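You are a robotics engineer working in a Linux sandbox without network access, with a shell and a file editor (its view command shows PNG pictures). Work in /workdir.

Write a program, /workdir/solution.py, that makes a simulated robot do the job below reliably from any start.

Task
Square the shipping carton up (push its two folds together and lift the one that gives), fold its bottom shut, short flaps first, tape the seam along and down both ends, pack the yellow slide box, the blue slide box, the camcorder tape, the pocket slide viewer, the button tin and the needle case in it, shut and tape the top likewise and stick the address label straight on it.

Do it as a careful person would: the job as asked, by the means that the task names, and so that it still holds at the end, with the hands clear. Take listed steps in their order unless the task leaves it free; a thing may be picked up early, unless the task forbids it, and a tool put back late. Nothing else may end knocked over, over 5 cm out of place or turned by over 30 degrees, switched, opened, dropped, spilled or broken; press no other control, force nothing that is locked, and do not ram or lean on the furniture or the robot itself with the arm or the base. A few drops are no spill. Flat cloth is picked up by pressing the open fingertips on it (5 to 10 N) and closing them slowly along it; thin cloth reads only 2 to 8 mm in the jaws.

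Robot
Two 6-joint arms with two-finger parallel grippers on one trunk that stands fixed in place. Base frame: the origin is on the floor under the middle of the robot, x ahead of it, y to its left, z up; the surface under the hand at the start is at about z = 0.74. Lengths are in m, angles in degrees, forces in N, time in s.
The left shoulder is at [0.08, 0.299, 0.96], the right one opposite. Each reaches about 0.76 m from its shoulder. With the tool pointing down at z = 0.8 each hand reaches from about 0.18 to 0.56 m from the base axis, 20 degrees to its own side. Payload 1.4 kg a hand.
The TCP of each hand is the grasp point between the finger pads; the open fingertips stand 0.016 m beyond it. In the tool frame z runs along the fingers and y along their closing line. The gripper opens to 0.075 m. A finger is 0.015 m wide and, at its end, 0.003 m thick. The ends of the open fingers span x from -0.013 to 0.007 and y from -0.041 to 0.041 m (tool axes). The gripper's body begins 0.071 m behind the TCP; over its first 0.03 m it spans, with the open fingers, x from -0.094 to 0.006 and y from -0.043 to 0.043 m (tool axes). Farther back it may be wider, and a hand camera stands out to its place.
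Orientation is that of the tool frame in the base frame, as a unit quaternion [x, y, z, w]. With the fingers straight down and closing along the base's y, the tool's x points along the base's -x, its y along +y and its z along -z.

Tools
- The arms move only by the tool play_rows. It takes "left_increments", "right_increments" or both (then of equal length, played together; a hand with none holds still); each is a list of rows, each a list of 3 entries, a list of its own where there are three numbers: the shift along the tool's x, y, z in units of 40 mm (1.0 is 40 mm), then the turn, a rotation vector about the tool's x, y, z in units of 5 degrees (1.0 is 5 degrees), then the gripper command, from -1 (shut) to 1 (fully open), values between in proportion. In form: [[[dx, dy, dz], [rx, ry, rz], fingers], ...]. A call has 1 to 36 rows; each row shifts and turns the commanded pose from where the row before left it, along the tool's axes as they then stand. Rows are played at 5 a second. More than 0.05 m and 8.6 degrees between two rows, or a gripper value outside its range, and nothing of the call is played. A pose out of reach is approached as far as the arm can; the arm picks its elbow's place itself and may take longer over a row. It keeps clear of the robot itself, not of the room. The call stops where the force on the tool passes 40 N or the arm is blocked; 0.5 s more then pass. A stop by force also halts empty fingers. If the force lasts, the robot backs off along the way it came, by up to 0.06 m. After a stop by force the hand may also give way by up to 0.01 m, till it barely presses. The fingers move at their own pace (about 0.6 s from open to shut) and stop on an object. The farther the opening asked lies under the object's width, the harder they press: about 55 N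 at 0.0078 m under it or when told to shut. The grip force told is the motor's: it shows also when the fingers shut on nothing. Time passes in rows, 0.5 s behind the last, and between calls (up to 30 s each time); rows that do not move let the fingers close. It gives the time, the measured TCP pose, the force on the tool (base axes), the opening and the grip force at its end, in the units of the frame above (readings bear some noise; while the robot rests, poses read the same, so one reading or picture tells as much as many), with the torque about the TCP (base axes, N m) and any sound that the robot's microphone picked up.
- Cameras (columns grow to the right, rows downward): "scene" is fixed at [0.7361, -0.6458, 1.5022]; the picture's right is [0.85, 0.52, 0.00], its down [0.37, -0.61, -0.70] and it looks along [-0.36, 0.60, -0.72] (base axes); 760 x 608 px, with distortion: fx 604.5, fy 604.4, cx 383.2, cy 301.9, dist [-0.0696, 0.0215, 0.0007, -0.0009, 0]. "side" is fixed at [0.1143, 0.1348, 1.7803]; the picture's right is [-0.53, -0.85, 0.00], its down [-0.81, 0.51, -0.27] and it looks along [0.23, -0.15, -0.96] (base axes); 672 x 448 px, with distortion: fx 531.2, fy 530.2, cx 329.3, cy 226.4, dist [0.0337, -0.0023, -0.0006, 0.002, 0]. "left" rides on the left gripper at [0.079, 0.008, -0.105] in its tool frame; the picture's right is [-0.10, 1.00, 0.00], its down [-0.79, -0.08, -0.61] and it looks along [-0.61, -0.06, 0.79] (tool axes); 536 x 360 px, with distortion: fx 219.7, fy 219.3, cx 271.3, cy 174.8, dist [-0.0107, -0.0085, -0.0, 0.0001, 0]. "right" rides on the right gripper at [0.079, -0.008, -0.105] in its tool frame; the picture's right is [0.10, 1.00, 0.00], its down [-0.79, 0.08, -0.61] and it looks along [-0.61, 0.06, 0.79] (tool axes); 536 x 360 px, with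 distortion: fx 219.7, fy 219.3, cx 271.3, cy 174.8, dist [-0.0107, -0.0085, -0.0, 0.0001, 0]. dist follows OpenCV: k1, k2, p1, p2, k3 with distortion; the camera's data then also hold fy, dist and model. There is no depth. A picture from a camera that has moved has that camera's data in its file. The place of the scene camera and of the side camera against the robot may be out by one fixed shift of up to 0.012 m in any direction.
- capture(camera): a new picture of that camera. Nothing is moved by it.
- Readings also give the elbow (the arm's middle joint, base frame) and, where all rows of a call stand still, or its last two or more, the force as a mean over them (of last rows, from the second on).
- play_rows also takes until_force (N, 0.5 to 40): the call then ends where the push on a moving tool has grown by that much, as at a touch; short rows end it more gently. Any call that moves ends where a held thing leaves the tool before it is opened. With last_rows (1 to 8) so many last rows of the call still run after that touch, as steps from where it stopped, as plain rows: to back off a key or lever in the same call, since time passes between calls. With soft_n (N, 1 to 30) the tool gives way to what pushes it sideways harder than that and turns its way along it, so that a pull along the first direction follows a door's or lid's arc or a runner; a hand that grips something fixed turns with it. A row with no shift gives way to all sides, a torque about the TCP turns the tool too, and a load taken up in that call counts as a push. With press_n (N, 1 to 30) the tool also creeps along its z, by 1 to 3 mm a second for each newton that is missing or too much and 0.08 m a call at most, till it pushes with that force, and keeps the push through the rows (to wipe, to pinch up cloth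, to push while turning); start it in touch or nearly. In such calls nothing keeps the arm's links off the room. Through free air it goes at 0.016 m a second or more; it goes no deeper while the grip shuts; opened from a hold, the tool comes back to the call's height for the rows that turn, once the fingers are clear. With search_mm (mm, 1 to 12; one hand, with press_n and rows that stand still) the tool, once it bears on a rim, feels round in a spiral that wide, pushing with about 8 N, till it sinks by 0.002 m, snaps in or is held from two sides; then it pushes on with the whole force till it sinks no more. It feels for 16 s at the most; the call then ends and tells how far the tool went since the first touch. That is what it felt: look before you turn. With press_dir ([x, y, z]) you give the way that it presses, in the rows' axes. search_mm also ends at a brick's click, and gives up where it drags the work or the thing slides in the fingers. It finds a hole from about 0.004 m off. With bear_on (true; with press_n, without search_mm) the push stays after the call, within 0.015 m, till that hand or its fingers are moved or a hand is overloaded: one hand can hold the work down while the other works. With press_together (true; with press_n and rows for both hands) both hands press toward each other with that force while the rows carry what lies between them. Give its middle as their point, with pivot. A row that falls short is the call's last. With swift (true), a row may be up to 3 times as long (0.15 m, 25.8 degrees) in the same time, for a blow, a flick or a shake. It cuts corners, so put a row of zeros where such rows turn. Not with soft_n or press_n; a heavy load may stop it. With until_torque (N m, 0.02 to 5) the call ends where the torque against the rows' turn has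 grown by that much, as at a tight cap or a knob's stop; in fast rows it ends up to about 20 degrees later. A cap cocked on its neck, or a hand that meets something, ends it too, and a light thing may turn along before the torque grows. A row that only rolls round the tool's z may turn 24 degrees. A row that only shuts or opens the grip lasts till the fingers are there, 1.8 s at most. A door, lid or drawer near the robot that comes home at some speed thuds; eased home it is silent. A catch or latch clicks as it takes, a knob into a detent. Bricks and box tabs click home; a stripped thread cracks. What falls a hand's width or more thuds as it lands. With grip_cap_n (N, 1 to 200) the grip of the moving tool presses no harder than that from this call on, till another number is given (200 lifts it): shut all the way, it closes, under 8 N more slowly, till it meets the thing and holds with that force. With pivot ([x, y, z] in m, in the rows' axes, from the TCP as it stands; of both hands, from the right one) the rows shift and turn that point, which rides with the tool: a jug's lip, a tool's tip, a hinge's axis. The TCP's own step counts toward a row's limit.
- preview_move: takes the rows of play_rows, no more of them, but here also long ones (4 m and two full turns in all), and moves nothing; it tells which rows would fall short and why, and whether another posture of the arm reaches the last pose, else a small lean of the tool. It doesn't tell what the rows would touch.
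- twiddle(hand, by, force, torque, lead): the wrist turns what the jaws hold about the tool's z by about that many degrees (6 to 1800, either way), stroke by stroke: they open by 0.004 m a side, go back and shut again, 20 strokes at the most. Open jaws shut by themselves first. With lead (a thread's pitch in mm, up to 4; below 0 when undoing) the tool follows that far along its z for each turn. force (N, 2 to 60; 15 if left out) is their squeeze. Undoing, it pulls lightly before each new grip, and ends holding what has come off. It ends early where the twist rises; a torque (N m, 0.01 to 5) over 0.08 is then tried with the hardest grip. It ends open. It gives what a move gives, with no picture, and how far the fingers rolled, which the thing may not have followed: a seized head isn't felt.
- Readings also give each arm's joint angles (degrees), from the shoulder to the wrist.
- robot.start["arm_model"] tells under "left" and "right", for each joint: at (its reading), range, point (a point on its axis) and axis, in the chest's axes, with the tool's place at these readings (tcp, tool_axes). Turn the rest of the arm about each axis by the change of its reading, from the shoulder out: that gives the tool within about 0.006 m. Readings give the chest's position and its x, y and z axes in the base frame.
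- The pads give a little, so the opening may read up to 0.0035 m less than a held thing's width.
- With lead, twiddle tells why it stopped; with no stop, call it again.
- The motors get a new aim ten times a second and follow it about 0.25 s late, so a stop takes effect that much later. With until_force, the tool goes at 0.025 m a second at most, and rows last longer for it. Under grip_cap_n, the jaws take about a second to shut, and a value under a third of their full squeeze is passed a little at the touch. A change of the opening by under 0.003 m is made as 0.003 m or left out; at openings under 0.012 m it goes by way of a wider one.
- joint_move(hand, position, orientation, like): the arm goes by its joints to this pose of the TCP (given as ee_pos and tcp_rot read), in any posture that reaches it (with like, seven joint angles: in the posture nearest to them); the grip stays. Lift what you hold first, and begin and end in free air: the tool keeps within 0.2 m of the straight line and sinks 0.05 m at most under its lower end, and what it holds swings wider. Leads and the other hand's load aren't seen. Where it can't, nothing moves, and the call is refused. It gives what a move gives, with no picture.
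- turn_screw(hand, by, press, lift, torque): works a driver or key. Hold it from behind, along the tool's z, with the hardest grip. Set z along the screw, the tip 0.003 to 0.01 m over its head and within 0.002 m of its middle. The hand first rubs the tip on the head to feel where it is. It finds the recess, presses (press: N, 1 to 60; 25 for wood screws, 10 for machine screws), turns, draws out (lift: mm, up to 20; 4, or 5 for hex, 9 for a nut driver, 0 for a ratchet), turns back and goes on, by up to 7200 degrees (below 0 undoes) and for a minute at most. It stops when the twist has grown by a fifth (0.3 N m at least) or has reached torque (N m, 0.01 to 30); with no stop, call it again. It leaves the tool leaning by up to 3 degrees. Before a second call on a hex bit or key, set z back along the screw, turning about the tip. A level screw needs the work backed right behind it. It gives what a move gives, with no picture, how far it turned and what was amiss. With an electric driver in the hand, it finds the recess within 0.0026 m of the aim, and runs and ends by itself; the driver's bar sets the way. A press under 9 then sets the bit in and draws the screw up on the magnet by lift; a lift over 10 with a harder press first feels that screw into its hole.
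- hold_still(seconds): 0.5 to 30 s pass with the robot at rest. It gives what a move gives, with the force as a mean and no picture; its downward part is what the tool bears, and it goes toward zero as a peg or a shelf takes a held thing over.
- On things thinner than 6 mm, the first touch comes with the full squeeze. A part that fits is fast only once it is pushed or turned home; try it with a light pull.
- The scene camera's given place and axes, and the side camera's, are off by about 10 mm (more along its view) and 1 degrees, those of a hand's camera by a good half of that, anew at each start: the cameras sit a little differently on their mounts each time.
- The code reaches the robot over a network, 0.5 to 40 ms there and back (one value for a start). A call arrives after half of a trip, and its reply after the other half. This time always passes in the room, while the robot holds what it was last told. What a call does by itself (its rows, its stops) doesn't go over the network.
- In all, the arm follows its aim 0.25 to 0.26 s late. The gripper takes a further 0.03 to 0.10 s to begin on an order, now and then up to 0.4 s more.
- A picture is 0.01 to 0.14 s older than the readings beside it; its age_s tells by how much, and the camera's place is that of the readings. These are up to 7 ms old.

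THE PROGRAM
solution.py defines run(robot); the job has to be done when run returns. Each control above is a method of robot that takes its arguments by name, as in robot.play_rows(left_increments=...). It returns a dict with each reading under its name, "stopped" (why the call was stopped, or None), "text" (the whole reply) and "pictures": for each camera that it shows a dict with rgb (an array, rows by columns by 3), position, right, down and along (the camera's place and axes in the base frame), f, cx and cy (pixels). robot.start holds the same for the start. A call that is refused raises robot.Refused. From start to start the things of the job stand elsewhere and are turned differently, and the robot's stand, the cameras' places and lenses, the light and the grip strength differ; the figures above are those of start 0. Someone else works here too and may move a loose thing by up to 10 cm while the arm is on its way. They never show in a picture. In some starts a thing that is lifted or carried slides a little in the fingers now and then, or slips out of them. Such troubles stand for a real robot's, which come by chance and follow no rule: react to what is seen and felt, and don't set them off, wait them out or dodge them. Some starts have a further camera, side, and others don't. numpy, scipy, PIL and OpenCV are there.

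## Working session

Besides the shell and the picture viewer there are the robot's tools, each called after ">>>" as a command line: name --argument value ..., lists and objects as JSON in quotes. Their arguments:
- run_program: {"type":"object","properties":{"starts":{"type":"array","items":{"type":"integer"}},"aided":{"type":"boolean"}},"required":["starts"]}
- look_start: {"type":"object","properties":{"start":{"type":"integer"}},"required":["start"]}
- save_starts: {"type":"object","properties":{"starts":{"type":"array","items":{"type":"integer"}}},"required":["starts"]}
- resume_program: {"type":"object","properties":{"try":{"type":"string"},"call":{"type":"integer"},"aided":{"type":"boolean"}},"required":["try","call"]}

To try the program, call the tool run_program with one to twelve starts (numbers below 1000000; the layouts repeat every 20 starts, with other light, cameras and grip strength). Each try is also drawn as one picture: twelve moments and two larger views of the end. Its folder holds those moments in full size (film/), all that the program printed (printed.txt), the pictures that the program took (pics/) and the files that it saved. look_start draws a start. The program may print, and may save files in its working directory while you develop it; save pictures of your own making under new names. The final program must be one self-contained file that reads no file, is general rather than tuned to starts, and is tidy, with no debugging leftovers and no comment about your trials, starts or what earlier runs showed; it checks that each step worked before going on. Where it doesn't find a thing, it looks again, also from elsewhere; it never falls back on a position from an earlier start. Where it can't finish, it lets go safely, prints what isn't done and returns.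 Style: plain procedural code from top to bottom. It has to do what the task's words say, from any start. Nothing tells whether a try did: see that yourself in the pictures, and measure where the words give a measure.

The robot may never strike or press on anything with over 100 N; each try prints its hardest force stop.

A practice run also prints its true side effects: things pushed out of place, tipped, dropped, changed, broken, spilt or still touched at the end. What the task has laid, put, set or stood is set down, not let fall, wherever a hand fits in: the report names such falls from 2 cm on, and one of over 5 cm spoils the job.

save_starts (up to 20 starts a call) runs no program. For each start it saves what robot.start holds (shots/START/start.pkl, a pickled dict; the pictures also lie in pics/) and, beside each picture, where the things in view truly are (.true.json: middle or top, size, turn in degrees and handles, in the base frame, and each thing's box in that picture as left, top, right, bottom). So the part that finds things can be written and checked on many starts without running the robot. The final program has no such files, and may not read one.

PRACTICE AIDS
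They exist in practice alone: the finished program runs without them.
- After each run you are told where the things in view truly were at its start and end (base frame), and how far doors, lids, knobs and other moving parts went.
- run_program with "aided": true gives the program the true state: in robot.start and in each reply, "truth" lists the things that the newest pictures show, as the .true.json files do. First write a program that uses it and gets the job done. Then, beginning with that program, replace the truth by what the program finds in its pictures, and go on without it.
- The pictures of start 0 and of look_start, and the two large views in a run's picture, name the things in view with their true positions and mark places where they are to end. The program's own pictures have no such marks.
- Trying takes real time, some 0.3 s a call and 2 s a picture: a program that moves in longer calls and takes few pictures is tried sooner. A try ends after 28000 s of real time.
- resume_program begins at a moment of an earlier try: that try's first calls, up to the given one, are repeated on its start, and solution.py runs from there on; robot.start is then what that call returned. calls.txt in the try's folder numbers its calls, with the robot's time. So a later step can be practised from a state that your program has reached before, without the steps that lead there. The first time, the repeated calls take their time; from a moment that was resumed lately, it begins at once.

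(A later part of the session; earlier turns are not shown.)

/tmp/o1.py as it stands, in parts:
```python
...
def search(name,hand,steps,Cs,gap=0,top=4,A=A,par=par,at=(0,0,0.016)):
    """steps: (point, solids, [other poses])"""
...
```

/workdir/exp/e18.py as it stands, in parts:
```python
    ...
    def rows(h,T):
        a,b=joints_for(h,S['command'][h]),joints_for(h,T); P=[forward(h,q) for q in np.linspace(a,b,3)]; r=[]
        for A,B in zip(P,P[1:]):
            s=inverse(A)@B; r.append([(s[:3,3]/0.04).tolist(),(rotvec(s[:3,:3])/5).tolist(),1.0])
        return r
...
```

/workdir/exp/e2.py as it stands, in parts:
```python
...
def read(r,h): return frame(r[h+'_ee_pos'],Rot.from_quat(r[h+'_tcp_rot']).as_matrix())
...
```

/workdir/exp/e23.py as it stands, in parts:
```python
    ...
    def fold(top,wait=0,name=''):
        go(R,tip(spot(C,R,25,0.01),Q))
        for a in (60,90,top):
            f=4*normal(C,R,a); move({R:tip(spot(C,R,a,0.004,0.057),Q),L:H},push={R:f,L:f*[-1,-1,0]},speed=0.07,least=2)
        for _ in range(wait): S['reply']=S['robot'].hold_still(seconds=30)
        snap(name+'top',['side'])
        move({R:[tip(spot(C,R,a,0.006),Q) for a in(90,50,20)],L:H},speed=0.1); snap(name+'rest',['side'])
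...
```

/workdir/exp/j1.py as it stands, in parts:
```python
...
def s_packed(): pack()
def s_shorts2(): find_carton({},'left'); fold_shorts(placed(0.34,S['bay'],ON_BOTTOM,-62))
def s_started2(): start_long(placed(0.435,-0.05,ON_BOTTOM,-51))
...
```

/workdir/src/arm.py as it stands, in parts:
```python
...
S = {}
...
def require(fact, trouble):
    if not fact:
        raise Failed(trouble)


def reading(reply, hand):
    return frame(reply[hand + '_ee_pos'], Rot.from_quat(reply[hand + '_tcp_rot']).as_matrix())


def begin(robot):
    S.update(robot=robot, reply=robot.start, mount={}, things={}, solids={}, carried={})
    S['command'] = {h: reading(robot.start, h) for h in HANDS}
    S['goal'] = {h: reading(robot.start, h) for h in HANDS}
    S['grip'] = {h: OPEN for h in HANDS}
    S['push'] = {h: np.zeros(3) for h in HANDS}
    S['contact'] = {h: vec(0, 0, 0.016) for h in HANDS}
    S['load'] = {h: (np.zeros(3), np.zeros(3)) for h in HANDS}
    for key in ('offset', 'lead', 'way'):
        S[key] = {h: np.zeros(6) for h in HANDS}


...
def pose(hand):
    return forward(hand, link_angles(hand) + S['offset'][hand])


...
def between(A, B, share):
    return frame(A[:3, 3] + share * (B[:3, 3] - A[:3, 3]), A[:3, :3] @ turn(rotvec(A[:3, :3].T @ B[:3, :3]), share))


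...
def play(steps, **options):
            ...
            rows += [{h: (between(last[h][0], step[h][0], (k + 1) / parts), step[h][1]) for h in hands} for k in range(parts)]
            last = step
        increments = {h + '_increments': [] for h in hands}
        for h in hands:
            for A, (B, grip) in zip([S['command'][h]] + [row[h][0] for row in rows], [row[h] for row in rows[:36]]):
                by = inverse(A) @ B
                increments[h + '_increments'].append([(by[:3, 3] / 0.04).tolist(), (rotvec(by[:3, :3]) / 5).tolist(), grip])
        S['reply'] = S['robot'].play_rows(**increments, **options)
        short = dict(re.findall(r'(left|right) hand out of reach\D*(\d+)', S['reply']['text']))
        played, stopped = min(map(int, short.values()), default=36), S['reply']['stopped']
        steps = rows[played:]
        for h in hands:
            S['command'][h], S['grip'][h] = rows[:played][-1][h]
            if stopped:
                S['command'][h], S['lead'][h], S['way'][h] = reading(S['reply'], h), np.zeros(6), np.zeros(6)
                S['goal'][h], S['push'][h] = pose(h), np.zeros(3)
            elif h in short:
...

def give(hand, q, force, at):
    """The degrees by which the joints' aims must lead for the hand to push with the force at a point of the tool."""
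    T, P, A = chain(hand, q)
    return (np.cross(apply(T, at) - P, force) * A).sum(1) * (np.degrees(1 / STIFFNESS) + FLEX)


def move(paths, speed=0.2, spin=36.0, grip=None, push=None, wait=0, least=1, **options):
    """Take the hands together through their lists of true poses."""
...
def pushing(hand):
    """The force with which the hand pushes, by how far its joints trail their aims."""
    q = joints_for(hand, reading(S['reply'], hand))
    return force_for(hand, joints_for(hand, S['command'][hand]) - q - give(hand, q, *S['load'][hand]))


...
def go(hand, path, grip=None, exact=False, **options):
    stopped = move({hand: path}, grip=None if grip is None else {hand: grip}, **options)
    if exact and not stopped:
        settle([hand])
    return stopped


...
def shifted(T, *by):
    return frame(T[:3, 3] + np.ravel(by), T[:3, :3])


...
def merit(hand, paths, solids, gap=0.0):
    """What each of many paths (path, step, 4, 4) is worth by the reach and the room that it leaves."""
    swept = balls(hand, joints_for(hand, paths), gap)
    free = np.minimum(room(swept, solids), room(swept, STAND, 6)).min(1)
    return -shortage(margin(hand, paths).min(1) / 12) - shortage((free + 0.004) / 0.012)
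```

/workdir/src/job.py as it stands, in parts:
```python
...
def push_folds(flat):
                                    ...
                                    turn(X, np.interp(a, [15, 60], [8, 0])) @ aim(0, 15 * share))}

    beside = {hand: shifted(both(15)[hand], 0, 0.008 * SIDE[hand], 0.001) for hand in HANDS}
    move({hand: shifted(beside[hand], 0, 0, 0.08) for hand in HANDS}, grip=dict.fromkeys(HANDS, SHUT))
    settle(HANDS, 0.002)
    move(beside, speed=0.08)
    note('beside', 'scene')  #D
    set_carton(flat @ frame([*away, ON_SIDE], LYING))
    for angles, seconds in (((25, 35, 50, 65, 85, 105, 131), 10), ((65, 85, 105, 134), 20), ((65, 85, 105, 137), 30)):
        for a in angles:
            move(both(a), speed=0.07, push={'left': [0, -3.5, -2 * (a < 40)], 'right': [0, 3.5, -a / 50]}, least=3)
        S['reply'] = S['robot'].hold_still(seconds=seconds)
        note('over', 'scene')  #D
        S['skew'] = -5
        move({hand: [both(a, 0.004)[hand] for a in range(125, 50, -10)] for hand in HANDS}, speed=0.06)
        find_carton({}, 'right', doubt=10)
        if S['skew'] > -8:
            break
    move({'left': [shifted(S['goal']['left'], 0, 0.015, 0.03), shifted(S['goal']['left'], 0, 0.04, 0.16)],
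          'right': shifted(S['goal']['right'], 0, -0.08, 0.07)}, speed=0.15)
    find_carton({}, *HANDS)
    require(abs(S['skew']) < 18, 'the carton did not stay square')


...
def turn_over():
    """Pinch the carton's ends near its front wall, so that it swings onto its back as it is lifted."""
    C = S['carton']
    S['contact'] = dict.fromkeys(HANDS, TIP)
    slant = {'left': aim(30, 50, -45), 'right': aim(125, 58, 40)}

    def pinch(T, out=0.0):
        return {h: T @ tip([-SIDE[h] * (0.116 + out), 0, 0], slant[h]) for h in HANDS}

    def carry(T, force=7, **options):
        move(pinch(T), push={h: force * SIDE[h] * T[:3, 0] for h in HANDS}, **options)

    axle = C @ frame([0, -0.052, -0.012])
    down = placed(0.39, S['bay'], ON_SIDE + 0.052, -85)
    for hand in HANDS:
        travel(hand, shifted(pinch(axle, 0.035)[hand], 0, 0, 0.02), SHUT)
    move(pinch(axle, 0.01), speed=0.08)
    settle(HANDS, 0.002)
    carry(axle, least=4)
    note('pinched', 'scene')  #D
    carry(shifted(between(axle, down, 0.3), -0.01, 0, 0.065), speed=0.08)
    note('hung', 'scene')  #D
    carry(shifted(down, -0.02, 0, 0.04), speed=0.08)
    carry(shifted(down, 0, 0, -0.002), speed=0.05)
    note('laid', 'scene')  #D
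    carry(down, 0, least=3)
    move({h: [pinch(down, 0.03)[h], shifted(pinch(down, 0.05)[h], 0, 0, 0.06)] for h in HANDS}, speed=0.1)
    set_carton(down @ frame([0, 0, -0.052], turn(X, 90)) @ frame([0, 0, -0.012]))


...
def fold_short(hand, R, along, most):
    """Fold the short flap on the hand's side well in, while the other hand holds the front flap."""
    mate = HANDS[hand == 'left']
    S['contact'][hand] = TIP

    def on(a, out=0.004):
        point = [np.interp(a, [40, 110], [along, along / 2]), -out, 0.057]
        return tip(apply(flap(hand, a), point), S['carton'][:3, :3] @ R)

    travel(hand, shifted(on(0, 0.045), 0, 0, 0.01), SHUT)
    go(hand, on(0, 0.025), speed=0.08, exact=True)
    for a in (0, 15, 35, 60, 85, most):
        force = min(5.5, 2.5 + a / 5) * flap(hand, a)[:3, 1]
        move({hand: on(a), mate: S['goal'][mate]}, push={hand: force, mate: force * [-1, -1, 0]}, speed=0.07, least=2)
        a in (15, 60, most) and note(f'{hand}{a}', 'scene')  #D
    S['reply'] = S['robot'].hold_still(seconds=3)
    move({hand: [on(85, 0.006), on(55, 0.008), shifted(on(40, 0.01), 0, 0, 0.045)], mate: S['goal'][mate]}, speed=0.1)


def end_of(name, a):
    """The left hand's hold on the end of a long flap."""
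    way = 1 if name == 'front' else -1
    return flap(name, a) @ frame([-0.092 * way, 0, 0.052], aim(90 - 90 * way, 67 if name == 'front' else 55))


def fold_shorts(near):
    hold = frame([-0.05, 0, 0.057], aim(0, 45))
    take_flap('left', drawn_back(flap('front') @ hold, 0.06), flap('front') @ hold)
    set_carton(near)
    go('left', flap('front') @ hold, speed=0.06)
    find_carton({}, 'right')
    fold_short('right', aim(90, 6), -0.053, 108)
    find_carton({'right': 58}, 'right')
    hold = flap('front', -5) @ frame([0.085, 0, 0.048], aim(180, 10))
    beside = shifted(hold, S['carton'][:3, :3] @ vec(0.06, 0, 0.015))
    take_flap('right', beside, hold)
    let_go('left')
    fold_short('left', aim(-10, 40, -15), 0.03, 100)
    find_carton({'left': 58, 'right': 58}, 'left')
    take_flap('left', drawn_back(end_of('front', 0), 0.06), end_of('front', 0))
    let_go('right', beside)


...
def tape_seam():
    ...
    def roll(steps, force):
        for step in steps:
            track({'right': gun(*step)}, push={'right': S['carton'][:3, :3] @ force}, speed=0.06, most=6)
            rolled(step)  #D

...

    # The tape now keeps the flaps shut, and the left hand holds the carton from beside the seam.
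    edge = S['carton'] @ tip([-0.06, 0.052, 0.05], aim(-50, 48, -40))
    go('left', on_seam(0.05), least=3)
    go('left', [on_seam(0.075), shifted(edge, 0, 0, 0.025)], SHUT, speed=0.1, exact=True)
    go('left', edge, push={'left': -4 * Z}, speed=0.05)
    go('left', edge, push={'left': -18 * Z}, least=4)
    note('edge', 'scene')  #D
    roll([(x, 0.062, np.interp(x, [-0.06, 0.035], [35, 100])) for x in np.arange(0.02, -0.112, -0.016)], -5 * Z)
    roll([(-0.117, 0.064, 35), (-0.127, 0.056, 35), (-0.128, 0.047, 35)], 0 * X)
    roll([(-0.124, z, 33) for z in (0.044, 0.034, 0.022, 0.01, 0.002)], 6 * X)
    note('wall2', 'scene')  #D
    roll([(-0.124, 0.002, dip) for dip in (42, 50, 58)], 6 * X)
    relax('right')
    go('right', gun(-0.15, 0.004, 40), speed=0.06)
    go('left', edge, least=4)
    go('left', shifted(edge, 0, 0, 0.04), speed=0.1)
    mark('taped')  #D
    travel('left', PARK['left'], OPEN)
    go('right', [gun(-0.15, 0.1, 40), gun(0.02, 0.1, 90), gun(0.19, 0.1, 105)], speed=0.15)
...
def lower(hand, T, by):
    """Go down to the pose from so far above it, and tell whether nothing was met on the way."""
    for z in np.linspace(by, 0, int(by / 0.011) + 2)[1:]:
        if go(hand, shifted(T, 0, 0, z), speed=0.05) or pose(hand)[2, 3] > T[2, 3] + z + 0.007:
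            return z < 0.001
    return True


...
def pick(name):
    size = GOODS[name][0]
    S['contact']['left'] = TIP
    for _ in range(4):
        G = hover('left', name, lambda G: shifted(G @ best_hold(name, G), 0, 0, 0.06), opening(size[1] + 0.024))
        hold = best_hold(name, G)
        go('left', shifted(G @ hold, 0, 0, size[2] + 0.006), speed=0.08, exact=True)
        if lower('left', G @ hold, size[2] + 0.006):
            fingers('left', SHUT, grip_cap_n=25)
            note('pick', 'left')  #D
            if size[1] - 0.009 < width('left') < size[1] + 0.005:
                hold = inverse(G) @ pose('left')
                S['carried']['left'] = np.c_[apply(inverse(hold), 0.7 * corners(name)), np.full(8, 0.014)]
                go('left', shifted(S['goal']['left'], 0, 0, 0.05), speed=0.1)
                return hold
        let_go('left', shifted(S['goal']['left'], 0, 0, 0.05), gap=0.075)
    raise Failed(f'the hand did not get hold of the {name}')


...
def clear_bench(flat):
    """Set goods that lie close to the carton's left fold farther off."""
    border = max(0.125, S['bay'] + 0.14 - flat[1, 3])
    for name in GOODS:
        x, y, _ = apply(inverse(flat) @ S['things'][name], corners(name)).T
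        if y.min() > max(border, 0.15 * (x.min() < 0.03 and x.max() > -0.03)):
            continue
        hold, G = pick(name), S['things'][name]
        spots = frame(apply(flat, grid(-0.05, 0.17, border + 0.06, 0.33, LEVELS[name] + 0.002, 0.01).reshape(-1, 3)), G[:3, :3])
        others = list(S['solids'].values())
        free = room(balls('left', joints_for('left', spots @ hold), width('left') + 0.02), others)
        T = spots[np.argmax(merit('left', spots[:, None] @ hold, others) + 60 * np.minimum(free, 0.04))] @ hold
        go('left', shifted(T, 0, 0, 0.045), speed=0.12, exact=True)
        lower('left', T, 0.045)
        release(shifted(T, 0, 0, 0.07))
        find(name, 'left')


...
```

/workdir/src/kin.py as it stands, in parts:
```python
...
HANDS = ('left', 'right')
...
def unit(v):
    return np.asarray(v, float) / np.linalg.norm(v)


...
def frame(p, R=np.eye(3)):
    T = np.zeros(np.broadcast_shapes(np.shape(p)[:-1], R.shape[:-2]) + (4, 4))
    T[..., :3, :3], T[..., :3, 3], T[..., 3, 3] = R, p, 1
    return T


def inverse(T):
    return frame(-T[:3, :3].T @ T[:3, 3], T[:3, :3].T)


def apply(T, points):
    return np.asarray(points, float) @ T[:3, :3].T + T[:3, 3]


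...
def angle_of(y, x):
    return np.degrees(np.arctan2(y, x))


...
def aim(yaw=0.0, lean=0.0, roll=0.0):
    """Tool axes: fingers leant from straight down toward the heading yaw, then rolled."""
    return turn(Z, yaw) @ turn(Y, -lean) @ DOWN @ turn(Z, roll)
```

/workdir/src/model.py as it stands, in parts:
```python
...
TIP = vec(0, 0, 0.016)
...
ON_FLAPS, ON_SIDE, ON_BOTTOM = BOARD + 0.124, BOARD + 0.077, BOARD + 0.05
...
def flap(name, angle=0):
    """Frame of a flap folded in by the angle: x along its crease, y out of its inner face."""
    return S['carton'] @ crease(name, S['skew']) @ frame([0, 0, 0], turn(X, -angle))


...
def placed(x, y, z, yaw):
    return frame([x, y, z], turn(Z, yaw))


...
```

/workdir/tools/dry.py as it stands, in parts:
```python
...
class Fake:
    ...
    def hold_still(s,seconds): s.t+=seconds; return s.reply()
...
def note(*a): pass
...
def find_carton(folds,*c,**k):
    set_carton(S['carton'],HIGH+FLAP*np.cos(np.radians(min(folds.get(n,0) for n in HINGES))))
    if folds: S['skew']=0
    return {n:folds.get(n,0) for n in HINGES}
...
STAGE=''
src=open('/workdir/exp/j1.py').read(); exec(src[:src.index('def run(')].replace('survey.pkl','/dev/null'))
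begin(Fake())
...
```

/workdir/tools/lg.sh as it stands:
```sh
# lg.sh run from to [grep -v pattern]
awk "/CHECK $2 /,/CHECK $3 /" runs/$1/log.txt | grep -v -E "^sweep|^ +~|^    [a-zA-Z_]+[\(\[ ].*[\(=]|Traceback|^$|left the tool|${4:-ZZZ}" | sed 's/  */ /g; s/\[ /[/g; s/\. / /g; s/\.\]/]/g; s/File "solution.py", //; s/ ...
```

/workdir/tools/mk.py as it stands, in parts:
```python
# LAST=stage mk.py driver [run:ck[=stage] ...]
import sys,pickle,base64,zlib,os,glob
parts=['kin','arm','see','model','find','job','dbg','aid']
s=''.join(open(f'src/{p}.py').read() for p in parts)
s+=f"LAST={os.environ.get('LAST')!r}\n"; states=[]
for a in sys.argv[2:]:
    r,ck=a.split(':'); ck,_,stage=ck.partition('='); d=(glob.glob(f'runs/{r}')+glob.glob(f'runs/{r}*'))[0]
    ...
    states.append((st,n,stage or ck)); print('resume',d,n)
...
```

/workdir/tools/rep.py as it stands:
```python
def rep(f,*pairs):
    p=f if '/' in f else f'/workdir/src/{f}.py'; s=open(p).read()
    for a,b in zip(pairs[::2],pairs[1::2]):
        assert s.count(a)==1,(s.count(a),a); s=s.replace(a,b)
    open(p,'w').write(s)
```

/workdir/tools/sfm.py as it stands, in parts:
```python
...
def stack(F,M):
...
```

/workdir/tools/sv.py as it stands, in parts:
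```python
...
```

View /workdir/v/m.png

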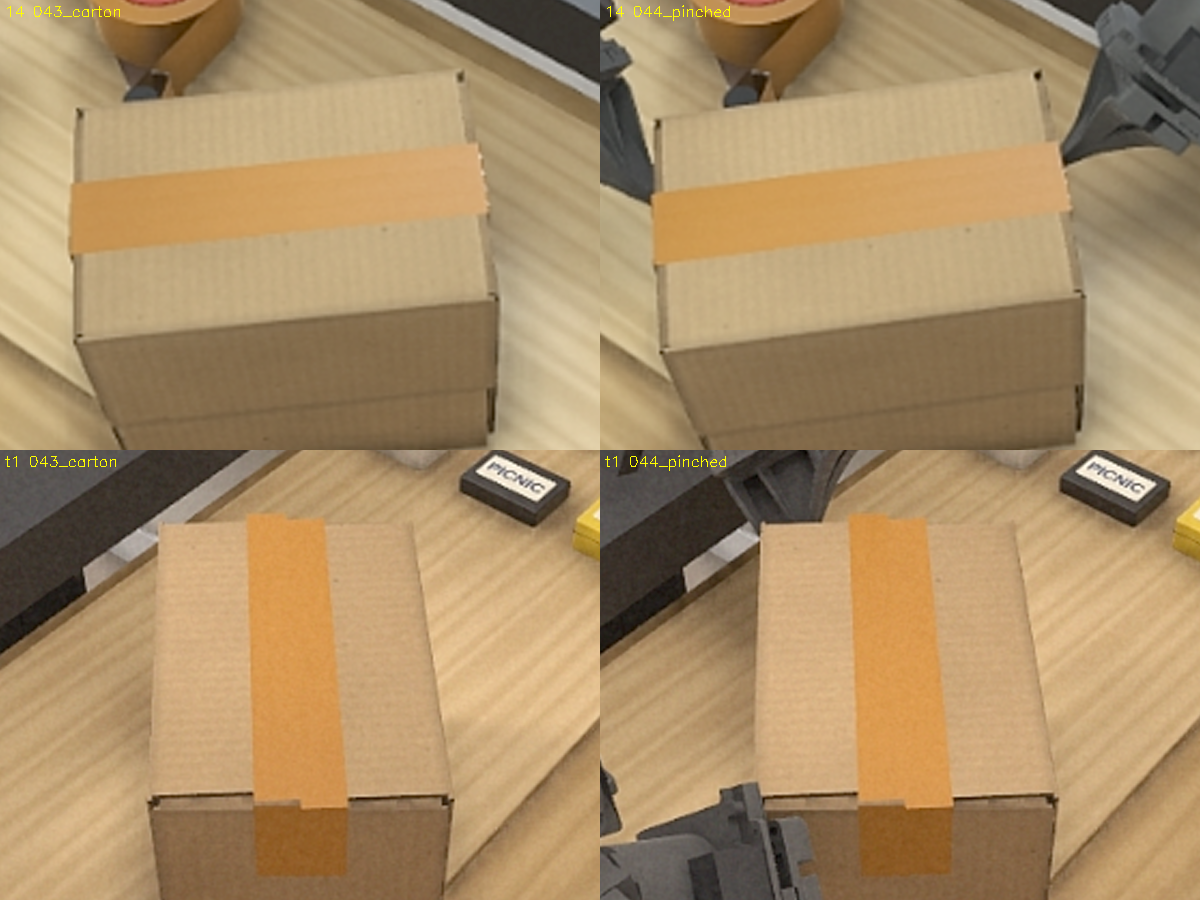

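```bash
cd /workdir && grep -h "out of reach" runs/067_start*/log.txt | cut -c1-20,70-200; sh tools/lg.sh 067_start8 cal shorts ^take;  python3 tools/sv.py 067_start14 '047:l,049:l,053:s,075:s' 2 500 0.33 -0.07 0.82 0.17
```

```text
  TXT 625 left hand ow 1 (row 1: the arm would meet the robot's body; short by 0.006 m and 5.0 degrees)
  TXT 298 left hand ow 4 (row 4: joint 4 at its end (1 is at the shoulder); short by 0.006 m and 2.0 degrees)

CHECK cal 51 t 66.8
1 pocket slide viewer [.227 .083 .766] -89 [.91 .75] vs truth [-11 -1 0] 2 tilt 0
2 pick [.314, -.102, .751] -91.0 0 lw=2 | l [.231 .074 .758] e[4 -3 1] f[0 -1 -2] w61.9 r [.277 -.298 1.06 ] e[0 0 0] f[0 0 3] w75.0
3 pocket slide viewer [.401 .191 .763] -88 [.89 .78] vs truth [-13 3 -3] 2 tilt 0
4 needle case [.324 .082 .757] 14 [.77 .8 ] vs truth [-10 4 -2] 1 tilt 0
5 pick [.314, -.102, .751] -91.0 0 lw=2 | l [.348 .085 .753] e[3 -2 1] f[0 0 -2] w29.5 r [.277 -.298 1.06 ] e[0 0 0] f[0 0 3] w75.0
6 needle case [.319 .139 .757] 14 [.83 .8 ] vs truth [-12 3 -2] 2 tilt 0
CHECK clear 102 t 143.1
7 flat by [-1 -2 1] [.3 .7] s.42 [.314, -.102, .751]
rise .0023 [.116 -.013 .749] {'left': np.float64(.7468829519305161), 'right': np.float64(.7472844908353944)}
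8 pin [.308, -.104, .751] -89.0 0 lw=2 | l [.423 -.114 .75 ] e[1 -2 1] f[0 0 -16] w.0 r [.421 -.352 .747] e[0 -11 -2] f[0 5 1] w75.0
9 lifted [.308, -.098, .751] -89.0 0 rtf=6 | l [.419 -.126 .75 ] e[-3 -14 1] f[-1 -1 -13] w.0 r [.418 -.263 .87 ] e[-3 22 1] f[0 2 3] w75.0
10 flat by [-7 5 1] [1.8 17.9] s.40 [.308, -.098, .751] lw=19
CHECK open0 151 t 189.4
11 beside [.308, -.098, .751] -89.0 0 lw=19 | l [.296 .028 .751] e[-2 -1 -1] f[0 -1 -5] w.0 r [.31 -.366 .773] e[-2 0 0] f[0 0 -3] w.0
12 over [.377, -.181, .758] -89.0 4 ltf=2 lw=135 | l [.372 -.054 .751] e[2 3 -3] f[0 -4 0] w.0 r [.374 -.212 .844] e[-2 -5 -1] f[1 4 -5] w.0
13 carton [.367 -.17 .826] -88.5 by [-8 3 3] -.6 th 92 [1 -1 2 -2] s.53 vs truth [-8 3 -2] 1.1 tilt 0 lw=91
14 carton [.37 -.168 .826] -88.5 by [3 2 2] -.0 th 92 [-0 2 0 -0] s.43 vs truth [-5 4 -2] 1.1 tilt 0 lw=91
CHECK tube 174 t 222.3
15 tipped [.39, -.168, .796] -9.0 23 bbf=-2 lw=90 | l [.353 -.175 .982] e[-1 -1 -5] f[0 0 0] w2.8 r [.276 -.3 1.055] e[-1 0 0] f[0 0 0] w.0
CHECK stood 187 t 243.5
16 tape gun [.346 -.457 .782] 5 [.74 .8 ] vs truth [-0 4 4] 1 tilt 0
17 carton [.348 -.067 .873] -63.4 by [-4 2 3] -1.4 th 90 [-2 1 -3 -1] s.58 vs truth [-7 -2 -0] -.0 tilt 0 lw=88
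CHECK aside 206 t 262.2 | l [.259 -.057 .983] e[1 -1 5] f[0 1 1] w2.6 r [.364 -.272 .86 ] e[6 0 2] f[-2 -2 3] w49.8
18 carton [.336 -.061 .873] -61.3 by [-4 4 3] .7 th 87 [-2 3 -0 -2] s.57 vs truth [-7 1 -3] 1.8 tilt 1 lw=87
19 right15 [.276, -.1, .878] -62.0 91 fbf=-2 lw=98 rbf=15 | l [.253 -.056 .988] e[2 0 10] f[1 -3 3] w2.6 r [.338 -.172 .974] e[0 2 1] f[-2 4 -1] w.0
20 right60 [.274, -.092, .874] -62.0 90 lw=97 rbf=29 | l [.25 -.052 .984] e[0 5 6] f[1 -2 2] w2.6 r [.335 -.157 .956] e[6 -20 7] f[-2 6 -10] w.0
21 right108 [.274, -.09, .874] -62.0 90 lw=96 rbf=29 | l [.249 -.05 .985] e[-2 6 7] f[-1 1 2] w2.6 r [.358 -.164 .917] e[17 -41 14] f[-1 5 -13] w.0
22 carton [.331 -.055 .873] -61.8 by [-5 6 4] -.5 th 90 [1 51 2 -0] s.51 vs truth [-6 1 -4] 1.0 tilt 1 lw=90 rbf=14 | l [.242 -.049 .986] e[-8 7 8] f[1 -2 0] w2.9 r [.298 -.167 .969] e[-3 0 0] f[-2 3 -2] w3.4
23 left15 [.263, -.087, .874] -63.0 87 bbf=-7 fbf=-3 lbf=9 lw=67 rbf=23 | l [.269 .015 .982] e[12 -4 9] f[1 -4 -3] w.0 r [.292 -.166 .968] e[-9 1 -1] f[-4 8 -4] w2.6
24 left60 [.261, -.087, .874] -63.0 87 bbf=-8 fbf=-3 lbf=3 lw=49 rbf=14 | l [.279 .002 .938] e[0 14 -11] f[0 -3 -2] w.0 r [.291 -.167 .968] e[-10 0 -1] f[-2 6 -5] w2.6
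25 left100 [.26, -.088, .874] -62.0 87 bbf=-7 fbf=-3 lbf=7 lw=44 rbf=13 | l [.277 .008 .894] e[-13 24 -17] f[0 -2 -5] w.0 r [.292 -.168 .968] e[-10 -1 -1] f[0 2 -4] w2.6
26 carton [.323 -.056 .873] -62.0 by [-8 -1 5] -.2 th 78 [39 74 -8 2] s.43 vs truth [-7 1 -5] 1.0 tilt 3 bbf=-2 fbf=-3 lw=73 rbf=15
 STOP 263 stopped in row 4 (left hand): the arm was blocked (forearm on something outside); the commanded pose is now the measured one | l [.211 -.012 .976] e[-3 -3 3] f[6 -17 -11] w2.8 r [.297 -.194 .97 ] e[-5 -27 1] f[-3 9 -6] w2.6
CHECK shorts 272 t 327.8
```

View /workdir/v/m.png

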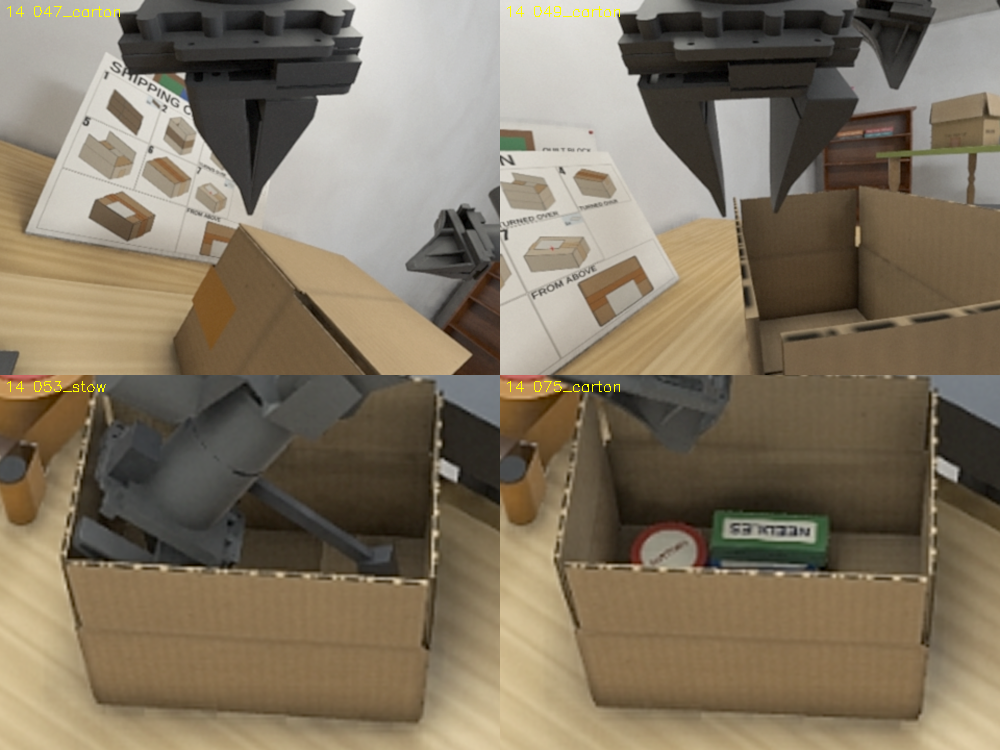

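```bash
cd /workdir && python3 tools/sv.py 067_start1 '039:s,041:s,047:l' 3 440 0.40 -0.05 0.92 0.15; cp v/m.png v/m1.png; python3 tools/sv.py 067_start14 '039:s,040:s,041:s' 3 440 0.40 -0.05 0.92 0.15; python3 -c "
import cv2,numpy as np
cv2.imwrite('/workdir/v/m.png',np.vstack([cv2.imread('/workdir/v/m1.png'),cv2.imread('/workdir/v/m.png')]))"; grep -m3 TXT runs/067_start1/log.txt
```

```text
  TXT 287 heard: rip
  TXT 295 heard: rip
  TXT 301 heard: rip
```

View /workdir/v/m.png

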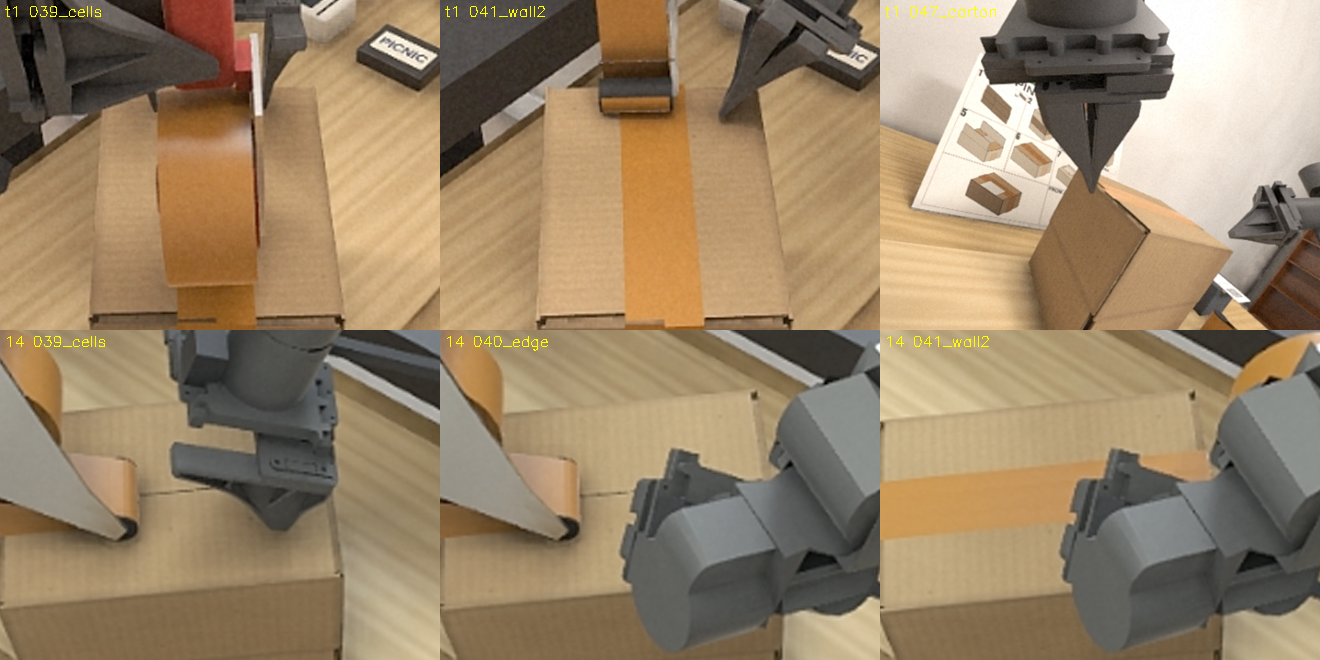

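```bash
cd /workdir
cat > /tmp/e.py <<'E'
exec(open('/workdir/tools/rep.py').read())
s=open('/workdir/src/arm.py').read()
rep('arm',s[s.index("        short = dict(re.findall"):s.index("def give(")],'''        short = re.search(r'(left|right) hand out of reach\\D*(\\d+).*?short by ([\\d.]+) m', S['reply']['text'])
        played, stopped = int(short[2]) if short else 36, S['reply']['stopped']
        steps = rows[played:]
        for h in hands:
            S['command'][h], S['grip'][h] = rows[:played][-1][h]
            if stopped:
                anchor(h)
        if stopped:
            return stopped
        if short:
            hand, by = short[1], float(short[3])
            S['command'][hand] = shifted(S['command'][hand], by * unit((reading(S['reply'], hand) - S['command'][hand])[:3, 3]))
            S['adrift'].add(hand)
            require(by < 0.06, f'the {hand} arm is at the end of its reach')
    return None


def anchor(hand):
    """Note that the robot has made the measured pose its commanded one."""
    S['command'][hand], S['lead'][hand], S['way'][hand] = reading(S['reply'], hand), np.zeros(6), np.zeros(6)
    S['goal'][hand], S['push'][hand] = pose(hand), np.zeros(3)
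    S['adrift'].discard(hand)


def regain(hand):
    """After a row that fell short, the commanded pose is only roughly known until a joint move sets it."""
    T = reading(S['reply'], hand)
    try:
        S['reply'] = S['robot'].joint_move(hand=hand, position=T[:3, 3].tolist(), like=S['reply'][hand + '_joint angles'],
                                           orientation=Rot.from_matrix(T[:3, :3]).as_quat().tolist())
    except S['robot'].Refused:
        return
    anchor(hand)


''',"carried={})","carried={}, adrift=set())",
"""    mate = HANDS[hand == 'left']
    other =""","""    if hand in S['adrift']:
        regain(hand)
    mate = HANDS[hand == 'left']
    other =""")

s=open('/workdir/src/job.py').read()
rep('job',s[s.index("    for a in (0, 15, 35, 60, 85, most):"):s.index("def end_of(")],'''    a, force = -20, 2.5
    for _ in range(14):
        push = force * flap(hand, a + 15)[:3, 1]
        move({hand: on(min(a + 22, most)), mate: S['goal'][mate]}, push={hand: push, mate: push * [-1, -1, 0] - 2 * Z},
             speed=0.07, least=2)
        _, inward, up = apply(inverse(flap(hand)) @ pose(hand), TIP)
        a, before = angle_of(inward, up) + 4, a
        note(f'{hand} a{a:.0f} r{np.hypot(inward, up) * 1000:.0f} F{force}', *['scene'] * (a < before + 12 or a > most - 10 or before < 15 < a).item())  #D
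        if a > most - 10 or np.hypot(inward, up) > 0.085:
            break
        force = min(force + 2, 11) if a < before + 12 else max(force - 1.5, 5.5)
    S['reply'] = S['robot'].hold_still(seconds=3)
    back = [on(0.8 * a, 0.006), on(0.5 * a, 0.008), shifted(on(0.37 * a, 0.01), 0, 0, 0.045)]
    move({hand: back, mate: S['goal'][mate]}, speed=0.1)
    return a > most - 10


''',
"""    find_carton({}, 'right')
    fold_short('right', aim(90, 6), -0.053, 108)
""","""    find_carton({}, 'right')
    require(any(fold_short('right', aim(90, 6), along, 108) for along in (-0.056, -0.06, -0.05)), 'the right flap jams')
""",
"    fold_short('left', aim(-10, 40, -15), 0.03, 100)\n",
"    require(any(fold_short('left', aim(-10, 40, -15), along, 102) for along in (0.03, 0.04)), 'the left flap jams')\n",
"131), 10)","131), 6)","if S['skew'] > -8:","if S['skew'] > -11:",
"carry(shifted(between(axle, down, 0.3), -0.01, 0, 0.065), speed=0.08)","carry(shifted(between(axle, down, 0.3), -0.015, 0, 0.088), speed=0.08)",
"""for x in np.arange(0.02, -0.112, -0.016)], -5 * Z)
    roll([(-0.117, 0.064, 35), (-0.127, 0.056, 35), (-0.128, 0.047, 35)], 0 * X)
    roll([(-0.124, z, 33) for z in (0.044, 0.034, 0.022, 0.01, 0.002)], 6 * X)
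""","""for x in np.linspace(0.02, -0.104, 9)], -5 * Z)
    roll([(-0.117, 0.063, 35), (-0.127, 0.054, 35), (-0.128, 0.043, 35)], 0 * X)
    roll([(-0.124, 0.038, 34)], 2.5 * X)
    roll([(-0.124, z, 33) for z in (0.036, 0.038, 0.03, 0.02, 0.01, 0.002)], 6 * X)
""",
"merit('left', spots[:, None] @ hold, others)","merit('left', np.stack([spots, frame(0.045 * Z) @ spots], 1) @ hold, others)")
rep('/workdir/exp/j1.py',"placed(0.34,S['bay'],ON_BOTTOM,-62)","placed(0.37,S['bay'],ON_BOTTOM,-62)")
E
python3 /tmp/e.py; (for i in 10; do python3 tools/dry.py $i ; done > /tmp/d1.txt 2>&1 &  for i in 5; do python3 tools/dry.py $i; done > /tmp/d2.txt 2>&1; wait); cat /tmp/d1.txt /tmp/d2.txt | grep -v -E "tube 103" | sed 's/ \[margin.*//' | paste -sd' ' | sed 's/  */ /g'; LAST=home python3 tools/mk.py exp/j1.py; sh tools/lg.sh 067_start14 upright shorts2 "^take|carton \[|vs truth" | sed 's/ r \[.27[^|]*$//; s/\[[^]]*\] -[0-9.]* [0-9]* //; s/ [a-z]bf=[0-9]*//g'
```

```text
10 t 718 calls 470 shorts 246/246/230 [ 5 57 109 152 999] shorts 250/27 [ 4 77 199 163 23] started 265 [ 4 74 191 204 21] taped 395/370 [ 35 15 41 161 999] taped 400/370 [ 26 11 30 137 999] folded2 294 [ 5 99 59 103 999] folded2 296/35 [ 5 97 71 234 999] folded2 296/37 [ 3 115 54 249 999] taped2 395/370 [ 24 13 41 207 999] taped2 400/370 [ 15 11 33 360 999] label 547/535 [ 4 522 63 3 999] 5 t 711 calls 456 tube 106/128 [ 42 329 50 -5 999] tube 106/133 [ 32 168 49 -12 999] stood 162 [ 4 296 20 131 999] shorts 246/246/230 [ 4 57 118 153 999] shorts 250/27 [ 4 78 199 159 23] started 265 [ 4 74 180 199 22] taped 395/370 [ 40 15 36 192 999] taped 400/370 [ 28 11 27 258 999] packed 517/445/17 [ 4 156 25 31 48] folded2 294 [ 5 99 59 97 999] folded2 296/35 [ 5 97 71 217 999] folded2 296/37 [ 3 115 54 233 999] taped2 395/370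 [ 24 13 41 142 999] taped2 400/370 [ 15 11 33 272 999] label 547/534/17 [ 3 432 86 25 74] label 547/535 [ 3 435 73 0 999]

CHECK upright 396 t 485.6
51 pick lw=90 | l [.227 .223 .762] e[3 -1 2] f[0 -2 -4] w64.8
53 stow | l [.389 -.103 .793] e[-1 -2 3] f[1 0 -1] w63.6
CHECK pocket1 424 t 513.0
55 pick lw=90 | l [.266 .32 .754] e[2 0 1] f[0 0 0] w52.8
57 stow | l [.339 -.142 .781] e[3 -3 5] f[0 -2 -2] w52.8
CHECK button1 452 t 543.2
59 pick | l [.535 .286 .749] e[-2 1 -2] f[0 0 -2] w56.8
61 stow | l [.368 -.061 .82 ] e[1 -3 11] f[0 0 0] w55.6
CHECK yellow1 477 t 568.5
63 pick | l [.495 .389 .749] e[-2 1 -1] f[0 0 -2] w53.6
65 stow | l [.306 -.098 .776] e[-1 1 5] f[0 0 0] w53.6
CHECK blue1 505 t 597.8
68 pick lw=90 | l [.4 .211 .75 ] e[0 -1 0] f[0 0 -2] w52.4
70 stow | l [.354 -.066 .806] e[0 1 6] f[0 0 -1] w52.4
CHECK camcorder1 537 t 626.3
72 pick | l [.334 .408 .751] e[2 3 1] f[0 0 -3] w29.6
74 stow | l [.304 -.1 .8 ] e[0 1 -2] f[0 0 0] w29.6
CHECK needle1 560 t 654.3
CHECK packed 560 t 654.3 | l [.235 -.065 .905] e[1 -1 1] f[1 -1 -1] w2.8
77 right15 lw=90 rtf=14 | l [.251 -.059 .905] e[1 -3 1] f[3 -5 0] w2.8 r [.345 -.177 .904] e[2 2 4] f[-2 2 6] w.0
78 right60 lw=90 rtf=53 | l [.251 -.059 .904] e[0 -3 0] f[2 -2 0] w2.8 r [.329 -.146 .88 ] e[-3 -2 5] f[0 1 -1] w.0
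79 right108 rtf=103 | l [.251 -.059 .905] e[0 -3 1] f[0 2 0] w2.8 r [.332 -.137 .831] e[-12 -10 2] f[3 -2 -1] w.0 | l [.25 -.059 .905] e[-1 -3 1] f[0 0 0] w2.8 r [.311 -.181 .896] e[1 0 1] f[-1 -2 8] w3.2
81 left15 btf=-3 ltf=25 lw=90 rtf=58 | l [.272 -0 .902] e[6 -5 3] f[2 -4 -2] w.0 r [.309 -.183 .896] e[0 -2 1] f[-3 3 8] w2.8
82 left60 btf=-3 ltf=61 lw=90 rtf=58 | l [.285 -.028 .876] e[-2 -2 1] f[2 -3 -6] w.0 r [.309 -.182 .896] e[0 -2 1] f[-2 1 8] w2.8
83 left100 btf=-3 ltf=118 lw=90 rtf=58 | l [.289 -.024 .825] e[-10 6 -12] f[0 2 -3] w.0 r [.31 -.183 .896] e[1 -3 1] f[-1 -2 9] w2.8 | l [.23 -.02 .899] e[-1 -2 0] f[1 -1 -1] w2.8 r [.31 -.183 .896] e[0 -2 1] f[-1 -1 9] w2.8
CHECK shorts2 615 t 709.2
```

```bash
cd /workdir && cat > /tmp/e.py <<'E'
exec(open('/workdir/tools/rep.py').read())
rep('job',"""        if go(hand, shifted(T, 0, 0, z), speed=0.05) or pose(hand)[2, 3] > T[2, 3] + z + 0.007:
""","""        stopped = go(hand, shifted(T, 0, 0, z), speed=0.05)
        if stopped or (pose(hand)[2, 3] > T[2, 3] + z + 0.006 and pushing(hand)[2] < -6):
            note(f'met at {z}')  #D
""","size[1] + 0.005:","size[1] + 0.009:")
E
python3 /tmp/e.py; LAST=home python3 tools/mk.py exp/j1.py
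```

```text
(no output)
```

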